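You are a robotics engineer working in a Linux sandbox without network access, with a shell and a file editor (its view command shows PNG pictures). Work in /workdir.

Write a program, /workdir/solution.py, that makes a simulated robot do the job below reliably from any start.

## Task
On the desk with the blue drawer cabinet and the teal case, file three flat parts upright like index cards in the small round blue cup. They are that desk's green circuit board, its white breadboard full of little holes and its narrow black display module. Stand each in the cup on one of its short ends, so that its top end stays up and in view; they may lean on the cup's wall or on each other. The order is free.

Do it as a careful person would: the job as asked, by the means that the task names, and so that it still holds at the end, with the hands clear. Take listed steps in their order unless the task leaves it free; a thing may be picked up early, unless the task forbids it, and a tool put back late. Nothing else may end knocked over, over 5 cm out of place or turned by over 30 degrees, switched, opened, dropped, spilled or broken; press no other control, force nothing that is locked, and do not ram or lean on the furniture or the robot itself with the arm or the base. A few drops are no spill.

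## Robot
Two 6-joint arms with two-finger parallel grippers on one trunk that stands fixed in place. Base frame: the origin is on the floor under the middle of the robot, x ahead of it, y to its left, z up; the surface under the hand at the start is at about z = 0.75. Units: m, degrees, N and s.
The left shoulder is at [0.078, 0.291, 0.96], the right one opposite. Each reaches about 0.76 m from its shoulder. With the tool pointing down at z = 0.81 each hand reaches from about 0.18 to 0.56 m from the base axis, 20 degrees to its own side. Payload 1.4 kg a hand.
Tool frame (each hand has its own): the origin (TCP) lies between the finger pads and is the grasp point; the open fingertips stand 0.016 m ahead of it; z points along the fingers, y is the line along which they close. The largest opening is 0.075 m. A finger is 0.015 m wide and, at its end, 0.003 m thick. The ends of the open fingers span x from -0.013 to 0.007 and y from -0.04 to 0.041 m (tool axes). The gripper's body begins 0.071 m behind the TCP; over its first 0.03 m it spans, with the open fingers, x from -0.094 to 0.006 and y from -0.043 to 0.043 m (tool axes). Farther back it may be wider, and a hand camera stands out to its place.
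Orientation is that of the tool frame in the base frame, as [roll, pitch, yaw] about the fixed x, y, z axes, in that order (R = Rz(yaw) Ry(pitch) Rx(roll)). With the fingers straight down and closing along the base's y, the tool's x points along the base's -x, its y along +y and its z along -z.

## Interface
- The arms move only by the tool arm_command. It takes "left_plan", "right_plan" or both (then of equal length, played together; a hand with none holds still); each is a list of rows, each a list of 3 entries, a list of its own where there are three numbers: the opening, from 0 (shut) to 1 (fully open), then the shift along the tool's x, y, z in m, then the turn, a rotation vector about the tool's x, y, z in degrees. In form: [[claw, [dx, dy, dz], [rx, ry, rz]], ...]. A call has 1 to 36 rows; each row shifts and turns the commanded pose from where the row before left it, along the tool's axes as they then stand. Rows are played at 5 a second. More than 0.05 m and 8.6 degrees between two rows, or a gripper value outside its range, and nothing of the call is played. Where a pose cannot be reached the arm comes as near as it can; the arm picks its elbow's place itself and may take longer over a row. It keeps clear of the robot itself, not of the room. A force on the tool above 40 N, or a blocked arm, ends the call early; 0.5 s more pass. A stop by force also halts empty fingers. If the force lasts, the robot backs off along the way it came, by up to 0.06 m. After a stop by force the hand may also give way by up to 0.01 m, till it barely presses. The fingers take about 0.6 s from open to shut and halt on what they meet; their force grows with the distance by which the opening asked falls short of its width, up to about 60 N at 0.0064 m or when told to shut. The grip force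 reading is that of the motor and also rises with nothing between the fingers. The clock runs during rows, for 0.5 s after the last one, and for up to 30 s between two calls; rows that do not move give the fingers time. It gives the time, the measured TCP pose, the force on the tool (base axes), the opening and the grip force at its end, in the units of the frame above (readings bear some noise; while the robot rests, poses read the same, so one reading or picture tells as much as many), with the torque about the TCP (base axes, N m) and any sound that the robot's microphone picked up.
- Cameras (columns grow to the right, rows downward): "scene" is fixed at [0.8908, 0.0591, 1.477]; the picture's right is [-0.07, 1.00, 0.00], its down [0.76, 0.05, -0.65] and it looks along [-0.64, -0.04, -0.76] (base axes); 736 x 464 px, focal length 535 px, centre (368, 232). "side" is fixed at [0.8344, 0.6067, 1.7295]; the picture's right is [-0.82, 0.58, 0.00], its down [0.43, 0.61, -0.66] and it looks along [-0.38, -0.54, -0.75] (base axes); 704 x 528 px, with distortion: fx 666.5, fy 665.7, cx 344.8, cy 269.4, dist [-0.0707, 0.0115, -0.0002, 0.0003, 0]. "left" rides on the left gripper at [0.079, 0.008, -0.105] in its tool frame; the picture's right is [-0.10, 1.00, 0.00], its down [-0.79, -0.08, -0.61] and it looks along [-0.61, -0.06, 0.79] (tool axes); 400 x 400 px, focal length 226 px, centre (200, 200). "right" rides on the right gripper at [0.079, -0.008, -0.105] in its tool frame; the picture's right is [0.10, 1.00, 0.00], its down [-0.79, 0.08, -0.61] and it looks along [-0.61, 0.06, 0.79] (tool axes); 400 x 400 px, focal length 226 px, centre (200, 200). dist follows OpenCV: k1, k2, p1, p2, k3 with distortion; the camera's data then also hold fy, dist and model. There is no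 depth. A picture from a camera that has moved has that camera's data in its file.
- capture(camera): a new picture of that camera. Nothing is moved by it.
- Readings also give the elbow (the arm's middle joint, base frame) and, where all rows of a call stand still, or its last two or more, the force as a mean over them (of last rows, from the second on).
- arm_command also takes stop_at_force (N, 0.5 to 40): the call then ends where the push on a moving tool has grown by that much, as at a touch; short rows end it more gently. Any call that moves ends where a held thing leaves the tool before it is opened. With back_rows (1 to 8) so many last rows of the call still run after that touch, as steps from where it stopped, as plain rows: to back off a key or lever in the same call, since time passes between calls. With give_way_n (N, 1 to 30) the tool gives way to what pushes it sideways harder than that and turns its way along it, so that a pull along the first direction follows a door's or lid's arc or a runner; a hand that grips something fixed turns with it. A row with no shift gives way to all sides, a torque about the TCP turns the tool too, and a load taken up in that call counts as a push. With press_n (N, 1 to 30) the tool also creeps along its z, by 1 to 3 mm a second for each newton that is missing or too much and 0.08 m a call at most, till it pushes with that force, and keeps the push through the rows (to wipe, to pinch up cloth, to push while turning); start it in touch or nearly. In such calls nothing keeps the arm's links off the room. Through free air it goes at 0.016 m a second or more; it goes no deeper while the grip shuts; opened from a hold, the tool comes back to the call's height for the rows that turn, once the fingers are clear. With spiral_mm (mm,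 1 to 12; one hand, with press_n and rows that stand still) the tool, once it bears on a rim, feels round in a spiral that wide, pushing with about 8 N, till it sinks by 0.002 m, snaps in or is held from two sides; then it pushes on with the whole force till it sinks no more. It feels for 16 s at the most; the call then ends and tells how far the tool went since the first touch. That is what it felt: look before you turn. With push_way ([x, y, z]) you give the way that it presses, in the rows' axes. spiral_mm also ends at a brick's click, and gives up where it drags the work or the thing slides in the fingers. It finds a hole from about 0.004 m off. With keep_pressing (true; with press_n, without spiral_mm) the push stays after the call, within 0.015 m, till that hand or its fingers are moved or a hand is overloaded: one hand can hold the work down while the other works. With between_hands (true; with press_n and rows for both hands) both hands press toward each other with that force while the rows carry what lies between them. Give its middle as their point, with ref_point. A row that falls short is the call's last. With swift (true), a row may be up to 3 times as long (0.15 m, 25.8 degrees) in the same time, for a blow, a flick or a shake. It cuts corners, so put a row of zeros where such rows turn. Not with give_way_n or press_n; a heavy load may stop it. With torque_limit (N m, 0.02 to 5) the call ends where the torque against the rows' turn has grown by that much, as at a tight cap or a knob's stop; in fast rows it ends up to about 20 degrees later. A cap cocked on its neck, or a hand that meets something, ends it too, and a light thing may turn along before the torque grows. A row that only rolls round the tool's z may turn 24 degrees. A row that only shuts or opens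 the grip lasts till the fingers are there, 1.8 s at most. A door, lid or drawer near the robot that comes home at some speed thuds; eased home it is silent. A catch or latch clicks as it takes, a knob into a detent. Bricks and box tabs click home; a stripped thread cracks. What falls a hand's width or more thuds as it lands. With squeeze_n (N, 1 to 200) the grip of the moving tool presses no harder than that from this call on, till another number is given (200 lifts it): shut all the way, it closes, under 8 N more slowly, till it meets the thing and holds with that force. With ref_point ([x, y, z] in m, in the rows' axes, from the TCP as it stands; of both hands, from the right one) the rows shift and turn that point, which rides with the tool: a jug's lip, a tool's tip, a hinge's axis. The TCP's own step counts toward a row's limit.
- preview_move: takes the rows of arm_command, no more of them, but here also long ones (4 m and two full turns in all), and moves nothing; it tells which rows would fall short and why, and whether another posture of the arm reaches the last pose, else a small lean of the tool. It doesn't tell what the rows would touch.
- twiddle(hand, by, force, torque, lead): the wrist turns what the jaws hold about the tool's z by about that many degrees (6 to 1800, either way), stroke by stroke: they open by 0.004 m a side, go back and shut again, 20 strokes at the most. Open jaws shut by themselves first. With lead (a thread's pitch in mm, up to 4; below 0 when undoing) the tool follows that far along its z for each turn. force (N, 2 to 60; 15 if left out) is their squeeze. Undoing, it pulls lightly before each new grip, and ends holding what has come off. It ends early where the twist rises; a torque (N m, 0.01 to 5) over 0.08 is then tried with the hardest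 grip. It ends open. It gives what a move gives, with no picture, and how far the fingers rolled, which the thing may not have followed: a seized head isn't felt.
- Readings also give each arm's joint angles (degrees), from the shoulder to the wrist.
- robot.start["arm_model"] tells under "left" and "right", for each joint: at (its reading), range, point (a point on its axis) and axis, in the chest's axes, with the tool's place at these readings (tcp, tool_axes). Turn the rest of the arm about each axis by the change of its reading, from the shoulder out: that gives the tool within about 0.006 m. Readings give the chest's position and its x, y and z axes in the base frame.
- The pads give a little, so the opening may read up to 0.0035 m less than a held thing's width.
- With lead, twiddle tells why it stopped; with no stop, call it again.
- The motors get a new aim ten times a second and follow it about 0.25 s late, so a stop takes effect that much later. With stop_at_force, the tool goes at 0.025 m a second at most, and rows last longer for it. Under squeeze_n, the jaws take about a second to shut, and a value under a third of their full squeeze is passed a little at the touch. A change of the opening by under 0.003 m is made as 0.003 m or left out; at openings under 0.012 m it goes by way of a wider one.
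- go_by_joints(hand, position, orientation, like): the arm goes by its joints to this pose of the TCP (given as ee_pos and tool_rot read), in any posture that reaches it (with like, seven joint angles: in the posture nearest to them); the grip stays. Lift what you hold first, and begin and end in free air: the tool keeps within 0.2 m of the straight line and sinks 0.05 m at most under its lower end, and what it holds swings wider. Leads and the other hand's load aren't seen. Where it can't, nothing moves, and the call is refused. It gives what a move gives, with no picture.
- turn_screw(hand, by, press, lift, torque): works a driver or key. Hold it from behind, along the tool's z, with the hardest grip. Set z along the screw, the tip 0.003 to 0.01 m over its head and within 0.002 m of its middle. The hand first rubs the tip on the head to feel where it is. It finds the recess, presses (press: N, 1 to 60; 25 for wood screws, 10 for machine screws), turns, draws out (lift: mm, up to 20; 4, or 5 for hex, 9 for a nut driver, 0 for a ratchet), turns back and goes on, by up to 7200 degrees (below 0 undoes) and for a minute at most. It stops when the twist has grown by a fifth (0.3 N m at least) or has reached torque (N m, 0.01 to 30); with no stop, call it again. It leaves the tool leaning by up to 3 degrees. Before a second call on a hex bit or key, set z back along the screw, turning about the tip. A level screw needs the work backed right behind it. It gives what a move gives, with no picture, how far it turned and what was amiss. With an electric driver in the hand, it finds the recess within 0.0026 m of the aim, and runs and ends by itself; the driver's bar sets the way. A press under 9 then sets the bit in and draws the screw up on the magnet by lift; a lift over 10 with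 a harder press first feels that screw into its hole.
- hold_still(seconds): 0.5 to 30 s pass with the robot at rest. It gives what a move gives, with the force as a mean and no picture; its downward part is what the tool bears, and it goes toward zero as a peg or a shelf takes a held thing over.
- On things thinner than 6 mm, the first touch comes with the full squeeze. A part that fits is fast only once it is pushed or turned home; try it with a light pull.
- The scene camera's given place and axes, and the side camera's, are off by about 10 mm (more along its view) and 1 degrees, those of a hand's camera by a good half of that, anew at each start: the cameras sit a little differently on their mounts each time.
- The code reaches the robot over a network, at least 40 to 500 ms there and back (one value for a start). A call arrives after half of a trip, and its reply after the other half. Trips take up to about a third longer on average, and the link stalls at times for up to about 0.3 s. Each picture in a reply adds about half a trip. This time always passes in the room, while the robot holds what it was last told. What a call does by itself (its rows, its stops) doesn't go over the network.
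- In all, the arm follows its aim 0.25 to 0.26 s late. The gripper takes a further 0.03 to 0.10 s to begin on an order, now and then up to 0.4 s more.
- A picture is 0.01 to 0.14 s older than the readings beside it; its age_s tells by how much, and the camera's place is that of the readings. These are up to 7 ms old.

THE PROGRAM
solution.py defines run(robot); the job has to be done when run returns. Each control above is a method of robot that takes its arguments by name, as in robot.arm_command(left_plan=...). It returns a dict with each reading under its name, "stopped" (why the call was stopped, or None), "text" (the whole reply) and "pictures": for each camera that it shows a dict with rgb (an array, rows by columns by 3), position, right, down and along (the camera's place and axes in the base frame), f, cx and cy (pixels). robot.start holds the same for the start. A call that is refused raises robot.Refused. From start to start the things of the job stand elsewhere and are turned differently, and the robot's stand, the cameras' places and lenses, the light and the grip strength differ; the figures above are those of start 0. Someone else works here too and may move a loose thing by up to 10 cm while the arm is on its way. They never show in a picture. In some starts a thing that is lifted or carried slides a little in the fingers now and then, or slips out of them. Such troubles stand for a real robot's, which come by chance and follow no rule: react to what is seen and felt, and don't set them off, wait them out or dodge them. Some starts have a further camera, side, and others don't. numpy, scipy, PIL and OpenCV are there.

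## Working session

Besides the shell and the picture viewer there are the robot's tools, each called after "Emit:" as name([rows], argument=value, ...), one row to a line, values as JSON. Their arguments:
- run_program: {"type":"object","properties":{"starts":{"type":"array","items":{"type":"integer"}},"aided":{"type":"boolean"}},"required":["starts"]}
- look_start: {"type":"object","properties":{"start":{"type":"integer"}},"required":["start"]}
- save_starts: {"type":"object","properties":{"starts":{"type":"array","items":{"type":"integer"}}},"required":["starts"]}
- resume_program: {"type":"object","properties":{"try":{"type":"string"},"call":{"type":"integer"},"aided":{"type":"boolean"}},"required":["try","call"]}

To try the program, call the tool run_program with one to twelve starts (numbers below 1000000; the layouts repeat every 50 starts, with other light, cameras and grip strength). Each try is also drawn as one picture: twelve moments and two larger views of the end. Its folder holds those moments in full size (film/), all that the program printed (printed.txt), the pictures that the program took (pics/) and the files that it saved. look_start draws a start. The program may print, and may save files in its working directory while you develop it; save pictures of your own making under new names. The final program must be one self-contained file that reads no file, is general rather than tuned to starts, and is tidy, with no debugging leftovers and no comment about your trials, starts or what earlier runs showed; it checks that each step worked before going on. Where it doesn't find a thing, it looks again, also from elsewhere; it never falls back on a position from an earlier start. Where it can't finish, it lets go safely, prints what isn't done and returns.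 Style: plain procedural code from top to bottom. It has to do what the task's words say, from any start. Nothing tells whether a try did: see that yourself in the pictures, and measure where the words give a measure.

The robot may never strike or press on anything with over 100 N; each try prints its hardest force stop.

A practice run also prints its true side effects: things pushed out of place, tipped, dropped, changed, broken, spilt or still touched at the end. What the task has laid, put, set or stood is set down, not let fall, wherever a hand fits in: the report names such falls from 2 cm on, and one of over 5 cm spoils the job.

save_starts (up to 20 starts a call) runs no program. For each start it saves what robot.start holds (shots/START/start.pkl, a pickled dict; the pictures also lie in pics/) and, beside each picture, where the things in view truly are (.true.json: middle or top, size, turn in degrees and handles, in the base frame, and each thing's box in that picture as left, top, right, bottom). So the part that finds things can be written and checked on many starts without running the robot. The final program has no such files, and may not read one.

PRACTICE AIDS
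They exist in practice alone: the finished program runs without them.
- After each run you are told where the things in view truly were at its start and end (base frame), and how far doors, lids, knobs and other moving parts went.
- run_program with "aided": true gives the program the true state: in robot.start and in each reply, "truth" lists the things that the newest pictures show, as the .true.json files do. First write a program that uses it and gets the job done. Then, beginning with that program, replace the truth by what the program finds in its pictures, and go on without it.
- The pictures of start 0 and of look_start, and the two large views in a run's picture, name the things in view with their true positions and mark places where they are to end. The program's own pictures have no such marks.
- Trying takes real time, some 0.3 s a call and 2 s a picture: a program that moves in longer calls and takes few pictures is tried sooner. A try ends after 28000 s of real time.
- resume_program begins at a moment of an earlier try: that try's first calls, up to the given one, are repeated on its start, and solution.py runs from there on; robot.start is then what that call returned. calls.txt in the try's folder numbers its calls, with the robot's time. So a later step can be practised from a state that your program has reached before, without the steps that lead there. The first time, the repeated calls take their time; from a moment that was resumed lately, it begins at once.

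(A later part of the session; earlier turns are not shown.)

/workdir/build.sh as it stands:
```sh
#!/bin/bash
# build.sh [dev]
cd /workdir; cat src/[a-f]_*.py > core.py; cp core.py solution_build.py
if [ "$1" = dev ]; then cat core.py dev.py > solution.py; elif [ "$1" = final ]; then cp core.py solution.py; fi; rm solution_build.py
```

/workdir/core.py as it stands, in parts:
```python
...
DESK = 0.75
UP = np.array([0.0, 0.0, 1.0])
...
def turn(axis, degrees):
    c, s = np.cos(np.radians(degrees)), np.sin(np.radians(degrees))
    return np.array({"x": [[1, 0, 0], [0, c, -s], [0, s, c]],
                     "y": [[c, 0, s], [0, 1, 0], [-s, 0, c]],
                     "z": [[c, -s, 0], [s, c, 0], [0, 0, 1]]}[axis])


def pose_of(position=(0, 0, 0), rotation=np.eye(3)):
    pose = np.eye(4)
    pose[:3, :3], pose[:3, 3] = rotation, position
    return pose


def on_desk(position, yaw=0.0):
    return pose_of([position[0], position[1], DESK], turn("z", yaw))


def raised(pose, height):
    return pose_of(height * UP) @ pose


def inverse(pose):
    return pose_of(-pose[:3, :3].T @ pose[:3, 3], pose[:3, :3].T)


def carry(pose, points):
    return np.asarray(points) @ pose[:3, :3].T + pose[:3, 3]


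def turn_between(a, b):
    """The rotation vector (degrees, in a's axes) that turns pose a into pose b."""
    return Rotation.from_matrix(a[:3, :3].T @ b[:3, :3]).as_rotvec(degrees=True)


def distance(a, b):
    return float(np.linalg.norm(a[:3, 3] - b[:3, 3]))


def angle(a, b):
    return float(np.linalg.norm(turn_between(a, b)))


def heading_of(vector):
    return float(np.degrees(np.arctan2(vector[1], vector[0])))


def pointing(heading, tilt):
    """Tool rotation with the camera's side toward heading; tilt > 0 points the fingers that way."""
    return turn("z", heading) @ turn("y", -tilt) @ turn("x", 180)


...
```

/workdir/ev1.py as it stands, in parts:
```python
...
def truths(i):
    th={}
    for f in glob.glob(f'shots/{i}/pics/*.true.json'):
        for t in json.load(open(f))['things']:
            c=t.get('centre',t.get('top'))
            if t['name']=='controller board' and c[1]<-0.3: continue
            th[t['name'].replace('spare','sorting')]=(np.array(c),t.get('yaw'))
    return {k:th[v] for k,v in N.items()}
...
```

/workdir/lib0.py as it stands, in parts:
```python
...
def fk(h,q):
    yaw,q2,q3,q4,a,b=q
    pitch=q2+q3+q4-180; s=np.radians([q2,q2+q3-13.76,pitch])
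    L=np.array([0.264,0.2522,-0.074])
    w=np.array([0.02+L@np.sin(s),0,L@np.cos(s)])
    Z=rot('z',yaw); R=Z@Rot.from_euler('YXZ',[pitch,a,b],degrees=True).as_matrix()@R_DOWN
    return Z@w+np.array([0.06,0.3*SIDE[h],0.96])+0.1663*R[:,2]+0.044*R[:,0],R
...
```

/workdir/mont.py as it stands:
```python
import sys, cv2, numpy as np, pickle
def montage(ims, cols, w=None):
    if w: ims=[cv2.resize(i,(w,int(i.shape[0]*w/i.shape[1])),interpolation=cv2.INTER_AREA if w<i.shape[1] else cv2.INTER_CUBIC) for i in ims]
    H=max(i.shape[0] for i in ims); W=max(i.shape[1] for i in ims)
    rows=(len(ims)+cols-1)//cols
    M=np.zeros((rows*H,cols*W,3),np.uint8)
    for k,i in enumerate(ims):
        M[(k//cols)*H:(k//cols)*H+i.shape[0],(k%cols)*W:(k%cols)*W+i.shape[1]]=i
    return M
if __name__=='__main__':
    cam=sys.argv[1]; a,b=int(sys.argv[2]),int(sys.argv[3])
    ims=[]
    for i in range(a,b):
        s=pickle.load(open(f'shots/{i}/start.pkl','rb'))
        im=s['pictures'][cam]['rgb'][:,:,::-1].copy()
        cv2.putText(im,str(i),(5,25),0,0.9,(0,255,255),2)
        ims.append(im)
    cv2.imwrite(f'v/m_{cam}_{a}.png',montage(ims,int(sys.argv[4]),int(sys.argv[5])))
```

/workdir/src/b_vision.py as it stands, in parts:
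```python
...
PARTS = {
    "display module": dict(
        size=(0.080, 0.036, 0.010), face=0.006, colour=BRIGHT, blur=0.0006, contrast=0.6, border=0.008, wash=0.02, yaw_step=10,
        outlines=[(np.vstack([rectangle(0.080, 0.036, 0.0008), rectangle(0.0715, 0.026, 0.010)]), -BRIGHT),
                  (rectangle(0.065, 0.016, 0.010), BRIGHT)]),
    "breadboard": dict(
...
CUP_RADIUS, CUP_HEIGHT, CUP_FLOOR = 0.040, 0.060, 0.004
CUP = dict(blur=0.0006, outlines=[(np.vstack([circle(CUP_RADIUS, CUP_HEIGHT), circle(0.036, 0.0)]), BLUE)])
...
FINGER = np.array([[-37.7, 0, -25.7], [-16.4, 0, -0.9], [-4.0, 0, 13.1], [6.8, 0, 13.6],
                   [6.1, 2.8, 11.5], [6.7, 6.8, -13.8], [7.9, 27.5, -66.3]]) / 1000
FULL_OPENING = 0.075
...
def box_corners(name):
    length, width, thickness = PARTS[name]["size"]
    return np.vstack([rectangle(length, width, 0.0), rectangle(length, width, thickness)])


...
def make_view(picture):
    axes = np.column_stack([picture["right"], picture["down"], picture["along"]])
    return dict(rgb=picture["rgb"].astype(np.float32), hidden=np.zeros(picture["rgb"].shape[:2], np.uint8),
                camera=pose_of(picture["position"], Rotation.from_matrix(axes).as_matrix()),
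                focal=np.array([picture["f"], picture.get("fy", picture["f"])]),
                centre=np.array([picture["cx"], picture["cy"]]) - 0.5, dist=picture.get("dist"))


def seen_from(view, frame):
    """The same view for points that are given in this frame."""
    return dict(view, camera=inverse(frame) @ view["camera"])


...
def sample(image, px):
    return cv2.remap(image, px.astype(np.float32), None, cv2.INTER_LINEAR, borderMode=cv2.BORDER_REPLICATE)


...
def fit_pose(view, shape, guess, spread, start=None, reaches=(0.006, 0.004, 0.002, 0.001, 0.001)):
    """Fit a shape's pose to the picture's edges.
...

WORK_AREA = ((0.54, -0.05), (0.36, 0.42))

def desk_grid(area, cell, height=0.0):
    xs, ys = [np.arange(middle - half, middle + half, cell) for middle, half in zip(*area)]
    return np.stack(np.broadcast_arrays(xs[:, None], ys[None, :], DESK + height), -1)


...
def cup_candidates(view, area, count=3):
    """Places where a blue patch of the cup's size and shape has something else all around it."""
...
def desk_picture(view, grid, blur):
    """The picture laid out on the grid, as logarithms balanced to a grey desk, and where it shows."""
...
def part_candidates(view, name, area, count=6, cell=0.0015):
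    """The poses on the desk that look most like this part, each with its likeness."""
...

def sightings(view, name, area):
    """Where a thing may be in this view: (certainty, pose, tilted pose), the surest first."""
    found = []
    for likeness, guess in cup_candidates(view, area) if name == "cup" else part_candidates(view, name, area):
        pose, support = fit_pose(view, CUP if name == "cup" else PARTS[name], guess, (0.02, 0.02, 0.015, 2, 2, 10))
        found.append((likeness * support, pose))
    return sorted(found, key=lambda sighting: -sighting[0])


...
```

View /workdir/v/a.png

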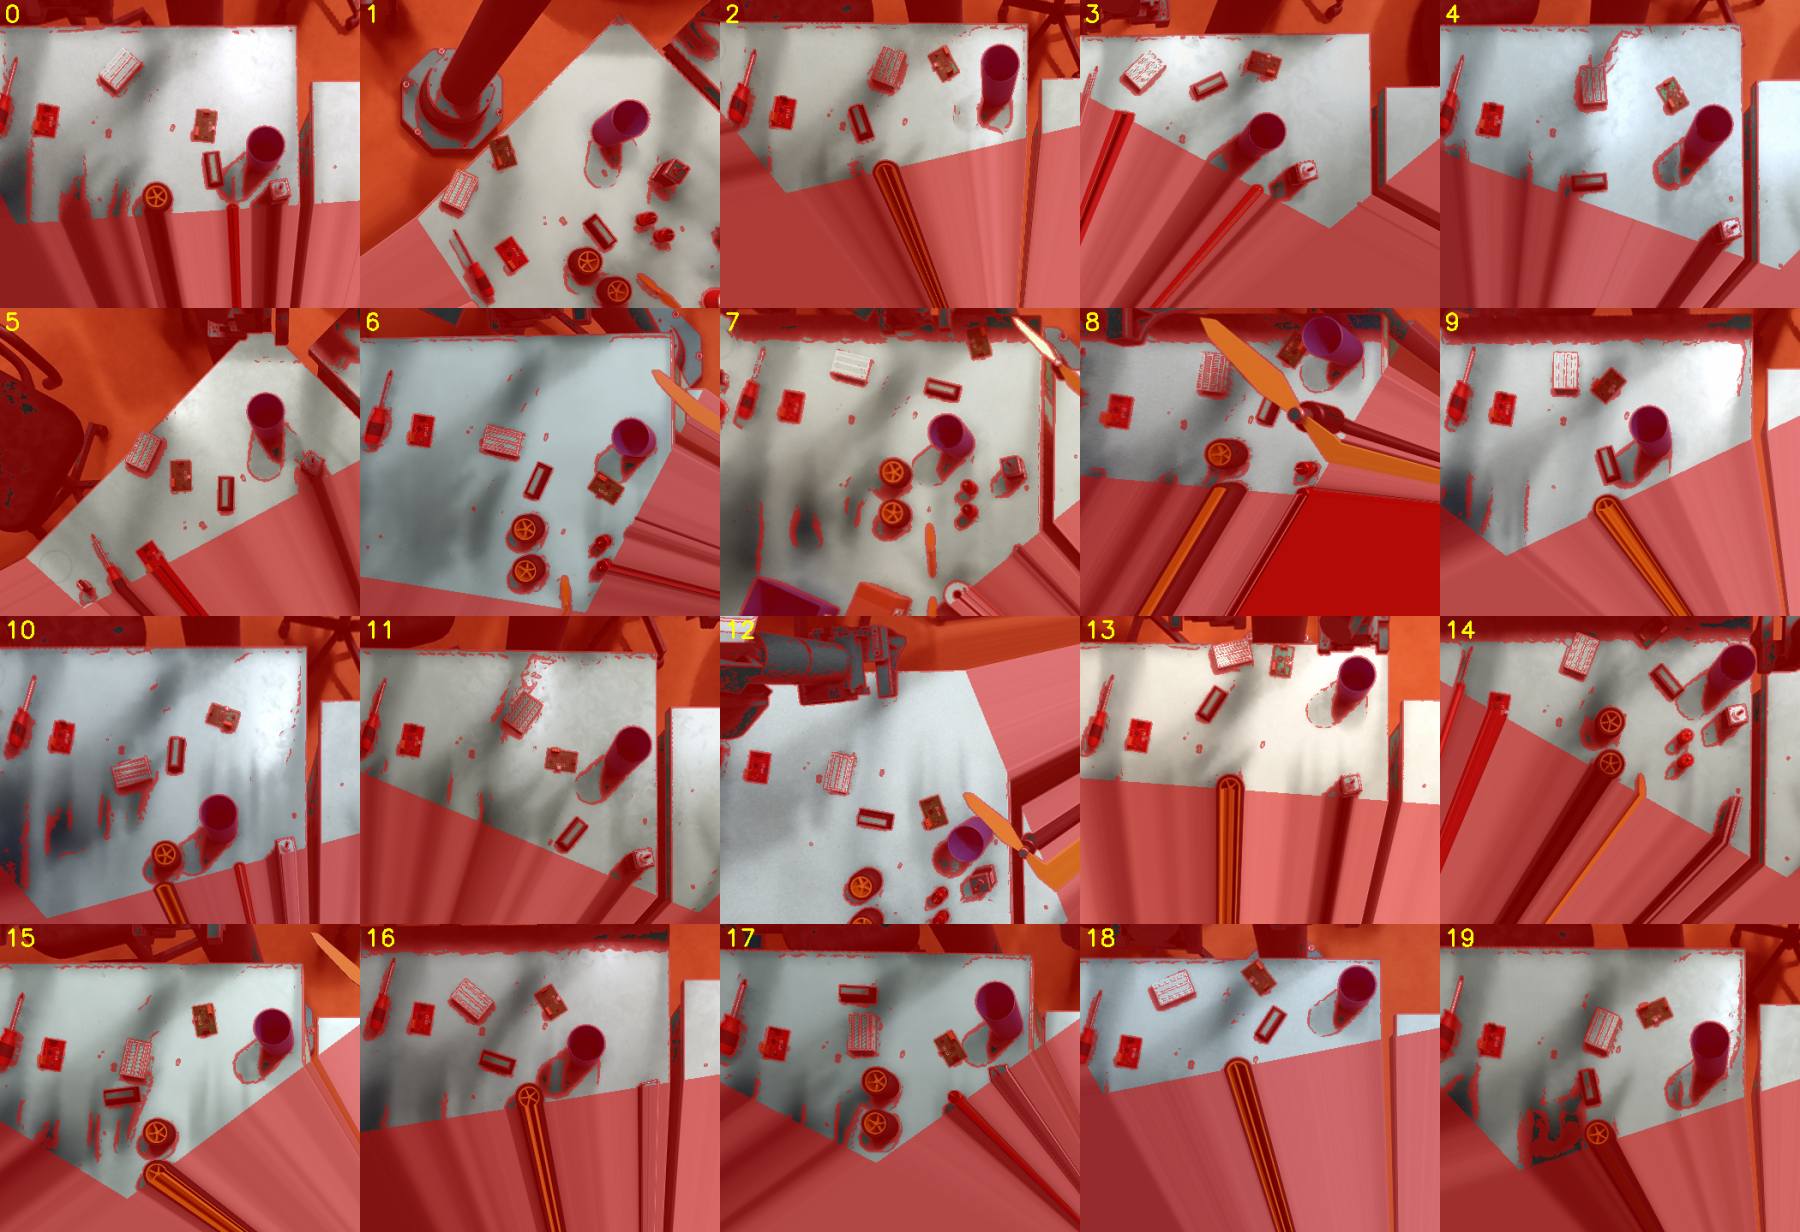

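```bash
cd /workdir && python - <<'E'
s=open('src/b_vision.py').read()
i=s.index('def sightings')
s=s[:i]+'''def sightings(view, name, area, plane=np.eye(4), lifts=(0.0, 0.015, -0.015)):
    """Where a thing may be in this view, as (certainty, pose), the surest first.

    plane moves the desk to where this camera finds it; lifts are further heights to try."""
    found = []
    for lift in lifts:
        frame = plane @ pose_of(lift * UP)
        level = seen_from(view, frame)
        for likeness, guess in cup_candidates(level, area) if name == "cup" else part_candidates(level, name, area):
            if likeness > 0.25:
                pose, support = fit_pose(view, CUP if name == "cup" else PARTS[name], frame @ guess,
                                         (0.02, 0.02, 0.015, 4, 4, 10))
                found.append((likeness * support, pose))
        if any(certainty > SURE for certainty, _ in found):
            break
    return sorted(found, key=lambda sighting: -sighting[0])


def clutter_map(view):
    """Likely height of what lies on each map cell; whatever isn't plain desk counts as clutter."""
    colours, seen = desk_picture(view, desk_grid(WORK_AREA, MAP_CELL), 0.0005)
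    slope = np.hypot(cv2.Sobel(colours, -1, 1, 0), cv2.Sobel(colours, -1, 0, 1)).max(-1) / 8
    odd = (slope > 0.07) | (np.ptp(colours, axis=-1) > 0.45) | (colours.mean(-1) < -1.5)
    odd = cv2.morphologyEx(np.uint8(odd & seen), cv2.MORPH_CLOSE, np.ones((5, 5)))
    _, regions = cv2.connectedComponents(np.uint8(seen & (odd == 0)), connectivity=4)
    desk = regions == 1 + np.argmax(np.bincount(regions.ravel(), minlength=2)[1:])
    solid = cv2.morphologyEx(np.uint8(seen & ~desk), cv2.MORPH_OPEN, np.ones((6, 6))) > 0
    return np.select([solid, ~seen, ~desk | (slope > 0.04)], [0.03, 0.01, 0.002], 0.0).astype(np.float32)


'''
s=s.replace('WORK_AREA = ((0.54, -0.05), (0.36, 0.42))','WORK_AREA = ((0.52, -0.05), (0.36, 0.42))  # middle and half sizes\nMAP_CELL = 0.002\nSURE, LIKELY = 0.38, 0.22  # certainties of a sighting')
open('src/b_vision.py','w').write(s)
E
cat > src/c_arm.py <<'E'
# ---------------------------------------------------------------- the arms

SIDES = {"right": -1.0, "left": 1.0}
JOINT_MIN = np.array([-148.0, -88.0, 14.0, -88.0, -88.0, -118.0])
JOINT_MAX = np.array([148.0, 118.0, 175.0, 88.0, 88.0, 118.0])
UPPER_ARM, FOREARM, WRIST_LINK, ELBOW_OFFSET = 0.264, 0.2522, 0.074, 13.76
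WRIST_TO_TOOL = np.array([0.044, 0.0, 0.1663])
TOOL_DOWN = np.diag([-1.0, 1.0, -1.0])
HAND_CAMERA = np.array([0.079, 0.0, -0.105])
CLEAR_HEIGHT = DESK + 0.11  # above everything near the work, the filed parts included


class Setback(Exception):
    """A step didn't work out; the job goes on with a fresh look."""


def arm_base(hand):
    return np.array([0.06, 0.3 * SIDES[hand], 0.96])


def bearing(hand, pose):
    return heading_of(pose[:3, 3] - arm_base(hand))


def solve_arm(hand, tool):
    """Joint angles for a tool pose, and the room left to the arm's limits (degrees; below 0 if beyond)."""
    wrist = carry(tool, -WRIST_TO_TOOL) - arm_base(hand)
    swing = heading_of(wrist)
    m = turn("z", -swing) @ tool[:3, :3] @ TOOL_DOWN
    pitch, sway, roll = np.arctan2([m[0, 2], -m[1, 2], m[1, 0]], [m[2, 2], np.hypot(m[1, 0], m[1, 1]), m[1, 1]])
    out = np.hypot(wrist[0], wrist[1]) - 0.02 + WRIST_LINK * np.sin(pitch)
    up = wrist[2] + WRIST_LINK * np.cos(pitch)
    span = np.hypot(out, up)
    bend = np.arccos(np.clip((span ** 2 - UPPER_ARM ** 2 - FOREARM ** 2) / (2 * UPPER_ARM * FOREARM), -1, 1))
    shoulder = np.arctan2(out, up) - np.arctan2(FOREARM * np.sin(bend), UPPER_ARM + FOREARM * np.cos(bend))
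    joints = np.degrees([0, shoulder, bend, np.pi + pitch - shoulder - bend, sway, roll])
    joints += [swing, 0, ELBOW_OFFSET, -ELBOW_OFFSET, 0, 0]
    stretch_left = (UPPER_ARM + FOREARM - span) / 0.003
    return joints, min((joints - JOINT_MIN).min(), (JOINT_MAX - joints).min(), stretch_left)


def spare(hand, tool):
    return solve_arm(hand, tool)[1]


def tool_at(hand, joints):
    swing, shoulder, elbow, wrist_pitch, sway, roll = joints
    pitch = shoulder + elbow + wrist_pitch - 180
    slopes = np.radians([shoulder, shoulder + elbow - ELBOW_OFFSET, pitch])
    links = np.array([UPPER_ARM, FOREARM, -WRIST_LINK])
    wrist = turn("z", swing) @ [0.02 + links @ np.sin(slopes), 0, links @ np.cos(slopes)] + arm_base(hand)
    rotation = turn("z", swing) @ turn("y", pitch) @ turn("x", sway) @ turn("z", roll) @ TOOL_DOWN
    return pose_of(wrist + rotation @ WRIST_TO_TOOL, rotation)


def hand_points(opening):
    """Points on the fingers, the gripper's body and its camera, in the tool frame."""
    points = []
    for z in (0.013, 0.005, -0.005, -0.02, -0.035, -0.05, -0.066):
        thickness = np.interp(-z, [-0.013, 0.014, 0.066], [0.003, 0.007, 0.027])
        for x in np.linspace(-0.004 - 0.87 * (0.013 - z), 0.007, 2 + int((0.013 - z) / 0.018)):
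            points += [[x, side * (opening / 2 + y), z] for side in (-1, 1) for y in (0, thickness)]
    points += [[x, y, z] for x in np.linspace(-0.094, 0.006, 6) for y in np.linspace(-0.043, 0.043, 5)
               for z in (-0.071, -0.1)]
    points += [HAND_CAMERA + [x, y, z] for x in (-0.012, 0.012) for y in (-0.02, 0.02) for z in (-0.02, 0.008)]
    return np.array(points)


def tool_pose(readings, hand):
    rotation = Rotation.from_euler("xyz", readings[hand + "_tool_rot"], degrees=True).as_matrix()
    return pose_of(readings[hand + "_ee_pos"], rotation)


def tool_now(rig, hand):
    return tool_pose(rig["readings"], hand)


def opening_now(rig, hand):
    return rig["readings"][hand + "_grip_width"]


def follow(rig, hand, path, rest=1, **options):
    """Play the path as steps from where the tool is, then stand for some rows."""
    last, rows = tool_now(rig, hand), []
    for pose in path:
        rows.append([rig["claw"][hand], (inverse(last) @ pose)[:3, 3].tolist(), turn_between(last, pose).tolist()])
        last = pose
    rows += [[rig["claw"][hand], [0, 0, 0], [0, 0, 0]]] * rest
    for first in range(0, len(rows), 36):
        reply = rig["robot"].arm_command(**{hand + "_plan": rows[first:first + 36]}, **options)
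        rig["readings"].update(reply)
        if reply["stopped"]:
            raise Setback(f"the {hand} arm was stopped: {reply['stopped']}")


def line(start, goal, step=0.02):
    count = int(np.ceil(max(distance(start, goal) / step, angle(start, goal) / 5, 1)))
    twist = turn_between(start, goal)
    return [pose_of(start[:3, 3] + (goal[:3, 3] - start[:3, 3]) * share,
                    start[:3, :3] @ Rotation.from_rotvec(twist * share, degrees=True).as_matrix())
            for share in np.arange(1, count + 1) / count]


def glide(rig, hand, goal, step=0.02):
    follow(rig, hand, line(tool_now(rig, hand), goal, step))


def settle(rig, hand, goal, tries=4):
    """Go to a nearby pose, making up for the soft joints until the readings agree with it."""
    if spare(hand, goal) < -1:
        raise Setback("it is out of reach")
    for _ in range(tries):
        if distance(tool_now(rig, hand), goal) < 0.0012 and angle(tool_now(rig, hand), goal) < 0.6:
            break
        glide(rig, hand, goal, 0.012)


def touch_down(rig, hand, goal, beyond):
    """Lower the tool to the goal and on, in small steps, until something bears it."""
    glide(rig, hand, goal, 0.005)
    while tool_now(rig, hand)[2, 3] > goal[2, 3] - beyond:
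        before = tool_now(rig, hand)[2, 3]
        glide(rig, hand, raised(tool_now(rig, hand), -0.004))
        if before - tool_now(rig, hand)[2, 3] < 0.001:
            return
    raise Setback("nothing bears the hand where something should")


def set_fingers(rig, hand, opening, **options):
    rig["claw"][hand] = min(opening / FULL_OPENING, 1.0)
    follow(rig, hand, [], rest=7 if options else 4, **options)


def joint_path(hand, postures):
    path = []
    for a, b in zip(postures, postures[1:]):
        count = int(np.ceil(max(np.abs(b - a) @ [1, 1, 1, 1, 1, 1] / 7.5, np.abs(b - a)[:3].sum() / 3, 1)))
        path += [tool_at(hand, a + (b - a) * i / count) for i in range(1, count + 1)]
    return path


def travel(rig, hand, goal, height=CLEAR_HEIGHT, load=None):
    """Go to a far pose by the joints, with the hand and its load above the given height on the way."""
    points = hand_points(FULL_OPENING) if load is None else np.vstack([hand_points(FULL_OPENING), load])
    start, end = solve_arm(hand, tool_now(rig, hand))[0], solve_arm(hand, goal)[0]
    postures = [start]
    for share in np.linspace(0, 1, 7):
        joints = start + (end - start) * share
        while carry(tool_at(hand, joints), points)[:, 2].min() < height:
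            joints[1] -= 1
        postures.append(joints)
    follow(rig, hand, joint_path(hand, postures + [end]))


def rise(rig, hand, height):
    """Lift the tool straight up, as far as the arm can."""
    start = tool_now(rig, hand)
    lifts = [lift for lift in np.arange(height, 0, -0.01) if spare(hand, raised(start, lift)) > 0]
    if lifts:
        glide(rig, hand, raised(start, lifts[0]), 0.012)


def park(rig, hand):
    """Draw the arm up and back, out of the cameras' and the other arm's way."""
    parked = np.array([-25 * SIDES[hand], -35, 95, 75, 0, 0])
    if distance(tool_now(rig, hand), tool_at(hand, parked)) > 0.05:
        drawn_in = np.array([solve_arm(hand, tool_now(rig, hand))[0][0], *parked[1:]])
        travel(rig, hand, tool_at(hand, drawn_in))
        travel(rig, hand, tool_at(hand, parked))


E
cat > src/d_plan.py <<'E'
# ---------------------------------------------------------------- choosing the next step

FINGER_TIPS = FINGER[2:4]
FILING_TILT = 14.0  # of the fingers toward the part's free end
LEAN = 12.0  # of a part away from the hand as it is let go
HOVER = 0.04
LEFT_BOUND = 0.08  # wrists keep to the right of this if they can: things on the next desk overhang
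HOPELESS = 50.0


def map_cells(points):
    middle, half = np.array(WORK_AREA)
    return ((np.asarray(points)[..., :2] - middle + half) / MAP_CELL)[..., ::-1]


def paint(heights, points, height, border):
    corners = [cv2.convexHull(map_cells(points).round().astype(np.int32))]
    cv2.fillPoly(heights, corners, height)
    cv2.polylines(heights, corners, True, height, 1 + 2 * int(border / MAP_CELL))


def height_map(view, things, name):
    """What the hand has to keep clear of while it deals with the named part."""
    heights, eye = clutter_map(view), view["camera"][:3, 3]
    solids = {other: carry(pose, CUP["outlines"][0][0] if other == "cup" else box_corners(other))
              for other, pose in things.items()}
    for other, points in solids.items():
        cast = eye + (points - eye) * ((DESK - eye[2]) / (points[:, 2:] - eye[2]))
        paint(heights, cast, 0.0 if other == name else 0.002, 0.008)
    heights = cv2.dilate(heights, np.ones((3, 3)))
    for other, points in solids.items():
        if other != name:
            paint(heights, points, *((0.09, 0.01) if other == "cup" else (0.012, 0.004)))
    return heights


def heights_under(heights, points):
    return sample(heights, map_cells(points)[None])[0]


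def opening_for(name):
    return min(PARTS[name]["size"][1] + 0.02, FULL_OPENING)


def hand_cost(hand, tool, points, heights):
    """How awkward a tool pose is: 0 if it is easy to reach and clear of everything, about 1 per cm of overlap."""
    room = min(spare(hand, tool), spare(hand, raised(tool, HOVER)))
    if room < 1:
        return HOPELESS
    placed = carry(tool, points)
    allowance = 0.1 * np.linalg.norm(points - FINGER_TIPS[0], axis=1) * (points[:, 2] < -0.03)
    overlap = heights_under(heights, placed) + allowance - (placed[:, 2] - DESK)
    return 100 * max(overlap.max(), 0) + 0.3 * max(6 - room, 0) + 8 * max(carry(tool, -WRIST_TO_TOOL)[1] - LEFT_BOUND, 0)


def room_cost(name, pose, heights):
    """How much lies on and around the spot where the part is to go."""
    length, width, _ = PARTS[name]["size"]
    spot = desk_grid(((0, 0), (length / 2 + 0.02, width / 2 + 0.02)), 0.006).reshape(-1, 3)
    return 2000 * heights_under(heights, carry(pose, spot)).mean()


def tool_on_tips(point, rotation):
    """The tool pose whose lowest fingertip corner is at this point."""
    tips = FINGER_TIPS @ rotation.T
    return pose_of(point - tips[np.argmin(tips[:, 2])], rotation)


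def grips(name, filing):
    """Tool poses in the part's frame that pinch it across its width, each with a small cost of its own."""
    from_middle = PARTS[name]["size"][0] / 2 - (0.004 if name == "circuit board" else 0.007)
    if filing:
        ways = [(-from_middle, FILING_TILT + more, 0.04 * abs(more)) for more in (0, -4, 5)]
    else:
        ways = [(along, tilt, 0.012 * abs(tilt) + 15 * abs(along)) for along in (0, 0.02, -0.02)
                for tilt in (0, 15, -15, -28, -38)]
    return [(cost, pose_of(rotation=turn("z", flip)) @ tool_on_tips([along, 0, 0], pointing(0, tilt)))
            for along, tilt, cost in ways for flip in (0, 180)]


def grip_choices(hand, name, pose, heights, filing):
    """The grips that this hand can take on the part as it lies, as (cost, grip), the best first."""
    points = hand_points(opening_for(name))
    choices = [(cost + hand_cost(hand, pose @ grip, points, heights), grip) for cost, grip in grips(name, filing)]
    return sorted([choice for choice in choices if choice[0] < HOPELESS], key=lambda choice: choice[0])


def best_cost(choices):
    return choices[0][0] if choices else HOPELESS


def good_spots(hand, name, pose, heights):
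    """Free poses on the desk from which the hand can file the part, as (cost, pose)."""
    spots = []
    for point in desk_grid(WORK_AREA, 0.025).reshape(-1, 3):
        reach, way = np.linalg.norm((point - arm_base(hand))[:2]), np.linalg.norm(point - pose[:3, 3])
        if 0.3 < reach < 0.56 and way < 0.35 and heights_under(heights, [point])[0] < 0.003:
            for askew in (-30, 0, 30):
                spot = on_desk(point, heading_of(point - arm_base(hand)) + 90 + askew)
                spots.append((room_cost(name, spot, heights) + way + 8 * max(reach - 0.44, 0), spot))
    spots = sorted(spots, key=lambda spot: spot[0])[:60]
    return [(cost + best_cost(grip_choices(hand, name, spot, heights, True)), spot) for cost, spot in spots]


def moves(hand, name, pose, heights, spots):
    """Ways to pick the part up and lay it down on one of the spots."""
    points = hand_points(opening_for(name))
    for grip_cost, grip in grip_choices(hand, name, pose, heights, False)[:8]:
        options = []
        for spot_cost, spot in spots:
            for target in (spot, spot @ pose_of(rotation=turn("z", 180))):
                cost = spot_cost + hand_cost(hand, target @ grip, points, heights) + 0.003 * angle(pose, target)
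                options.append(dict(kind="move", hand=hand, grip=grip, target=target, cost=1.5 + grip_cost + cost))
        yield from sorted(options, key=lambda option: option["cost"])[:1]


def drags(hand, filing_hand, name, pose, heights):
    """Ways to draw the part nearer with the shut fingers pressed on its face."""
    points, outward = hand_points(0.0), bearing(hand, pose)
    targets = []
    for askew in (0, 30, -30, 60, -60):
        blocked = 0.0
        for length in (0.03, 0.06, 0.09, 0.12, 0.15):
            target = pose_of(turn("z", outward + askew) @ [-length, 0, 0]) @ pose
            blocked = max(blocked, room_cost(name, target, heights) * (0.3 if length < 0.05 else 0.6))
            then = min(best_cost(grip_choices(filing_hand, name, target, heights, True)),
                       1.5 + best_cost(grip_choices(hand, name, target, heights, False)), 8 - 20 * length)
            targets.append((blocked + then + 2 * length, target))
    targets = sorted(targets, key=lambda target: target[0])[:6]
    half = np.array(PARTS[name]["size"]) / 2 - 0.011
    nearest = np.clip(carry(inverse(pose), arm_base(hand)), -half, half)
    for share in (0.0, 0.5, 1.0):
        point = carry(pose, [share * nearest[0], share * nearest[1], PARTS[name]["face"]])
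        for lean, roll in [(0, 0), (20, 0), (35, 0)] + [(lean, roll) for lean in (25, 40, 50, 56) for roll in (90, -90)]:
            tool = tool_on_tips(point, turn("z", outward) @ turn("y", -lean) @ turn("z", roll) @ TOOL_DOWN)
            start_cost = hand_cost(hand, tool, points, heights) + 0.01 * lean + 0.5 * share
            if start_cost < HOPELESS:
                grip = inverse(pose) @ tool
                costs = [cost + max(hand_cost(hand, on_way @ grip, points, heights) for on_way in line(pose, target, 0.04))
                         for cost, target in targets]
                yield dict(kind="drag", hand=hand, grip=grip, target=targets[np.argmin(costs)][1],
                           cost=2 + start_cost + min(costs))


def choose_step(filing_hand, name, pose, heights, failed):
    """The best next step for this part: to file it, or first to move or drag it. Failed steps count as worse."""
    def burden(step):
        alike = [old for old in failed if (old["kind"], old["hand"]) == (step["kind"], step["hand"])]
        same = [old for old in alike if angle(old["tool"], pose @ step["grip"]) < 12]
        return step["cost"] + 0.4 * len(alike) + 0.8 * len(same) + 2.5 * (step["hand"] == "left" != filing_hand)

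    steps = [dict(kind="file", hand=filing_hand, grip=grip, cost=cost)
             for cost, grip in grip_choices(filing_hand, name, pose, heights, True)]
    if not any(burden(step) < 1.5 for step in steps):
        spots = sorted(good_spots(filing_hand, name, pose, heights), key=lambda spot: spot[0])[:30]
        for hand in SIDES:
            steps += moves(hand, name, pose, heights, spots)
    if not any(burden(step) < 2.5 for step in steps):
        for hand in SIDES:
            steps += drags(hand, filing_hand, name, pose, heights)
    steps = [step for step in steps if step["cost"] < HOPELESS]
    if not steps:
        raise Setback("no hand can get at it")
    step = min(steps, key=burden)
    return dict(step, tool=pose @ step["grip"])


def slot_pose(name, foot, lean=LEAN):
    """A part's pose in the cup's frame, with its lower back edge at x = foot and its top leaning toward +x."""
    rotation = turn("y", 90 + lean) @ turn("x", 180)
    return pose_of([foot, 0, CUP_FLOOR], rotation) @ pose_of([-PARTS[name]["size"][0] / 2, 0, 0])


def choose_filing(cup, heights):
    """The hand that files the parts, and the heading in which they are to lean."""
    name, points, choices = "display module", hand_points(0.05), []
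    tool = slot_pose(name, 0.02) @ grips(name, True)[0][1]
    for hand in SIDES:
        for askew in (0, 12, -12, 24, -24, 36, -36):
            way = bearing(hand, cup) + askew
            cost = hand_cost(hand, on_desk(cup[:2, 3], way) @ tool, points, heights)
            choices.append((cost + 0.01 * abs(askew) + 1.5 * (hand == "left"), hand, way))
    cost, hand, way = min(choices)
    if cost >= HOPELESS:
        raise Setback("the cup is out of reach")
    return hand, way


E
./build.sh; cat > e5.py <<'E'
from core import *
import core,pickle,sys,time
from ev1 import truths
from mont import montage
np.set_printoptions(precision=2,suppress=True,linewidth=170)
K={'breadboard':'breadboard','display module':'display','circuit board':'circuit board','cup':'cup'}
for i in range(int(sys.argv[1]),int(sys.argv[2])):
    s=pickle.load(open(f'shots/{i}/start.pkl','rb')); v=make_view(s['pictures']['scene']); T=truths(i); t0=time.time()
    th={n:on_desk(T[k][0],T[k][1]) for n,k in K.items()}
    c=sightings(v,'cup',WORK_AREA)[0][1]; eye=v['camera'][:3,3]; c=eye+(c[:3,3]-eye)*(DESK-eye[2])/(c[2,3]-eye[2]); v['camera'][:2,3]+=th['cup'][:2,3]-c[:2]
    hand,way=choose_filing(th['cup'],height_map(v,th,'cup')); out=f'{i:2d} {hand} {way-bearing(hand,th["cup"]):.0f}'
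    for n in PARTS:
        out+=' |'; H=height_map(v,th,n); p=th[n]
        for k in range(4):
            try: st=choose_step(hand,n,p,H,[])
            except Setback as e: out+=' NONE'; break
            q,sp=solve_arm(st['hand'],st['tool']); out+=' %s%s%.1f'%(st['kind'][0].upper(),st['hand'][0],st['cost'])
            if st['kind']!='file': out+='(%d,%d)'%(np.degrees(np.arccos(-st['tool'][2,2])),100*distance(p,st['target']))
            if st['kind']=='file': break
            p=st['target']
        del th[n]
    print(out,'%.0fs'%(time.time()-t0),flush=True)
E
export OMP_NUM_THREADS=1; python - <<'E'
from core import *
import lib0
rng=np.random.default_rng(0)
for k in range(3):
    q=np.array([20,30,80,20,10,50])+rng.normal(size=6)*15; T=tool_at('right',q); p,R=lib0.fk('right',q); print(np.abs(T-pose_of(p,R)).max(),np.abs(solve_arm('right',T)[0]-q).max())
S=slot_pose('breadboard',0.01); print(S.round(3)); print((S@grips('breadboard',True)[0][1]).round(3))
E
python e5.py 0 20 > o1.txt 2>&1 & python e5.py 20 40 > o2.txt 2>&1; wait; cat o1.txt o2.txt
```

```text
1.1102230246251565e-16 3.552713678800501e-14
2.220446049250313e-16 4.263256414560601e-14
2.220446049250313e-16 4.973799150320701e-14
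[[-0.208  0.    -0.978  0.019]
 [ 0.    -1.    -0.     0.   ]
 [-0.978 -0.     0.208  0.045]
 [ 0.     0.     0.     1.   ]]
[[-0.438 -0.     0.899  0.012]
 [-0.     1.     0.    -0.   ]
 [-0.899  0.    -0.438  0.08 ]
 [ 0.     0.     0.     1.   ]]
 0 right 0 | Mr2.6(38,19) Fr0.0 | Fr0.0 | Mr2.0(27,10) Fr0.0 1s
 1 right 0 | Dr8.1(56,15) Mr3.0(38,21) Fr0.0 | Mr5.7(27,24) Fr0.2 | Mr2.3(14,23) Fr0.0 2s
 2 right 0 | Dr3.3(0,9) Fr0.0 | Fr0.2 | Mr1.8(14,1) Fr0.0 1s
 3 right 0 | Fr0.0 | Fr0.6 | Mr2.1(0,8) Fr0.0 1s
 4 right 0 | Dr2.4(25,6) Fr0.0 | Dr2.2(0,3) Fr0.0 | Mr2.0(27,9) Fr0.0 2s
 5 right 0 | Dr4.5(40,6) Mr2.6(38,18) Fr0.1 | Mr5.3(14,20) Fr0.0 | Mr2.5(27,18) Fr0.0 2s
 6 right 0 | Mr2.2(38,19) Fr0.0 | Dr2.1(0,2) Fr0.0 | Dr5.7(40,15) Mr1.9(14,11) Fr0.0 2s
 7 right 0 | Mr1.6(0,1) Fr0.0 | Fr2.7 | Mr2.6(0,30) Fr0.0 2s
 8 right 0 | Fr0.4 | Fr1.6 | Fr3.0 1s
 9 right 0 | Mr2.1(14,10) Fr0.0 | Fr0.0 | Fr0.0 1s
10 left 0 | Mr2.0(14,16) Fl0.0 | Dr3.8(19,2) Mr2.1(0,25) Fl0.0 | Dl2.1(0,2) Fl0.0 2s
11 right 0 | Dr4.9(50,15) Fr1.5 | Fr0.0 | Mr2.1(27,25) Fr0.0 1s
12 left 36 | Dr2.8(25,15) Fl0.2 | Mr2.0(14,25) Fl0.0 | Mr2.9(38,18) Fl0.0 1s
13 right 0 | Fr0.0 | Fr2.4 | Fr0.0 1s
14 right 0 | Dr3.4(19,12) Fr0.0 | Mr1.8(0,10) Fr0.0 | Fr3.0 2s
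15 right 0 | Fr0.1 | Mr1.9(14,7) Fr0.0 | Mr1.6(0,2) Fr0.0 1s
16 right 0 | Fr0.2 | Dr2.2(0,3) Fr0.2 | Mr2.1(27,3) Fr0.0 1s
17 right 0 | Fr0.0 | Fr0.9 | Mr2.2(14,13) Fr0.0 1s
18 right 0 | Fr0.0 | Fr0.0 | Fr0.1 0s
19 right 0 | Mr2.5(27,17) Fr0.0 | Fr0.5 | Fr0.1 1s
20 right 0 | Dr23.7(50,15) Dr9.0(40,14) Dr2.7(19,5) Fr0.0 | Mr1.8(14,7) Fr0.0 | Mr2.2(27,10) Fr0.0 2s
21 right 0 | Fr0.0 | Fr0.0 | Mr2.0(27,4) Fr0.0 1s
22 right 0 | Mr2.3(27,13) Fr0.0 | Mr2.4(14,24) Fr0.0 | Mr2.7(38,34) Fr0.0 1s
23 right 0 | Dl4.5(25,3) Ml3.4(38,20) Fr0.0 | Dr4.5(40,12) Fr0.2 | Mr2.8(27,9) Fr0.0 2s
24 right 0 | Mr2.1(27,26) Fr0.0 | Fr0.0 | Fr3.0 1s
25 right 0 | Mr2.4(38,33) Fr0.0 | Mr1.6(0,5) Fr0.0 | Fr0.0 1s
26 right 0 | Mr2.1(27,20) Fr0.0 | Fr0.0 | Mr1.7(0,0) Fr0.0 1s
27 right 12 | Fr0.0 | Fr0.0 | Mr2.0(0,3) Fr0.0 1s
28 right 0 | Fr0.0 | Fr3.0 | Mr3.1(38,16) Fr0.0 2s
29 right 0 | Dr10.3(40,3) Dr9.8(40,3) Mr6.7(38,17) Fr0.0 | Dr2.4(25,5) Fr0.0 | Dr3.4(25,12) Fr0.2 3s
30 right 0 | Fr1.0 | Fr0.0 | Mr2.3(27,16) Fr0.0 1s
31 right 0 | Fr0.0 | Fr0.0 | Fr0.2 0s
32 right 0 | Mr4.8(38,21) Fr0.0 | Dr2.1(0,2) Fr0.0 | Mr5.6(38,24) Fr0.0 2s
33 right 0 | Mr2.9(38,22) Fr0.0 | Dr2.9(19,15) Fr0.2 | Ml9.4(38,20) Fr0.0 2s
34 right 0 | Mr2.9(38,12) Fr0.0 | Dr5.4(40,8) Mr2.6(27,5) Fr0.0 | Dr4.2(25,5) Mr2.6(27,7) Fr0.0 3s
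35 right 0 | Dr5.2(40,12) Dr5.2(25,2) Mr5.6(27,14) Fr0.4 | Dr4.4(25,3) Fr1.6 | Fr0.0 2s
36 right 0 | Fr0.0 | Fr2.7 | Fr2.1 1s
37 right 0 | Mr2.6(38,16) Fr0.1 | Fr2.7 | Mr2.8(38,8) Fr0.0 2s
38 right 0 | Mr1.9(14,4) Fr0.0 | Fr0.2 | Fr0.5 1s
39 right 0 | Fr0.6 | Dr2.1(0,2) Fr0.0 | Mr1.6(0,3) Fr0.0 1s
```

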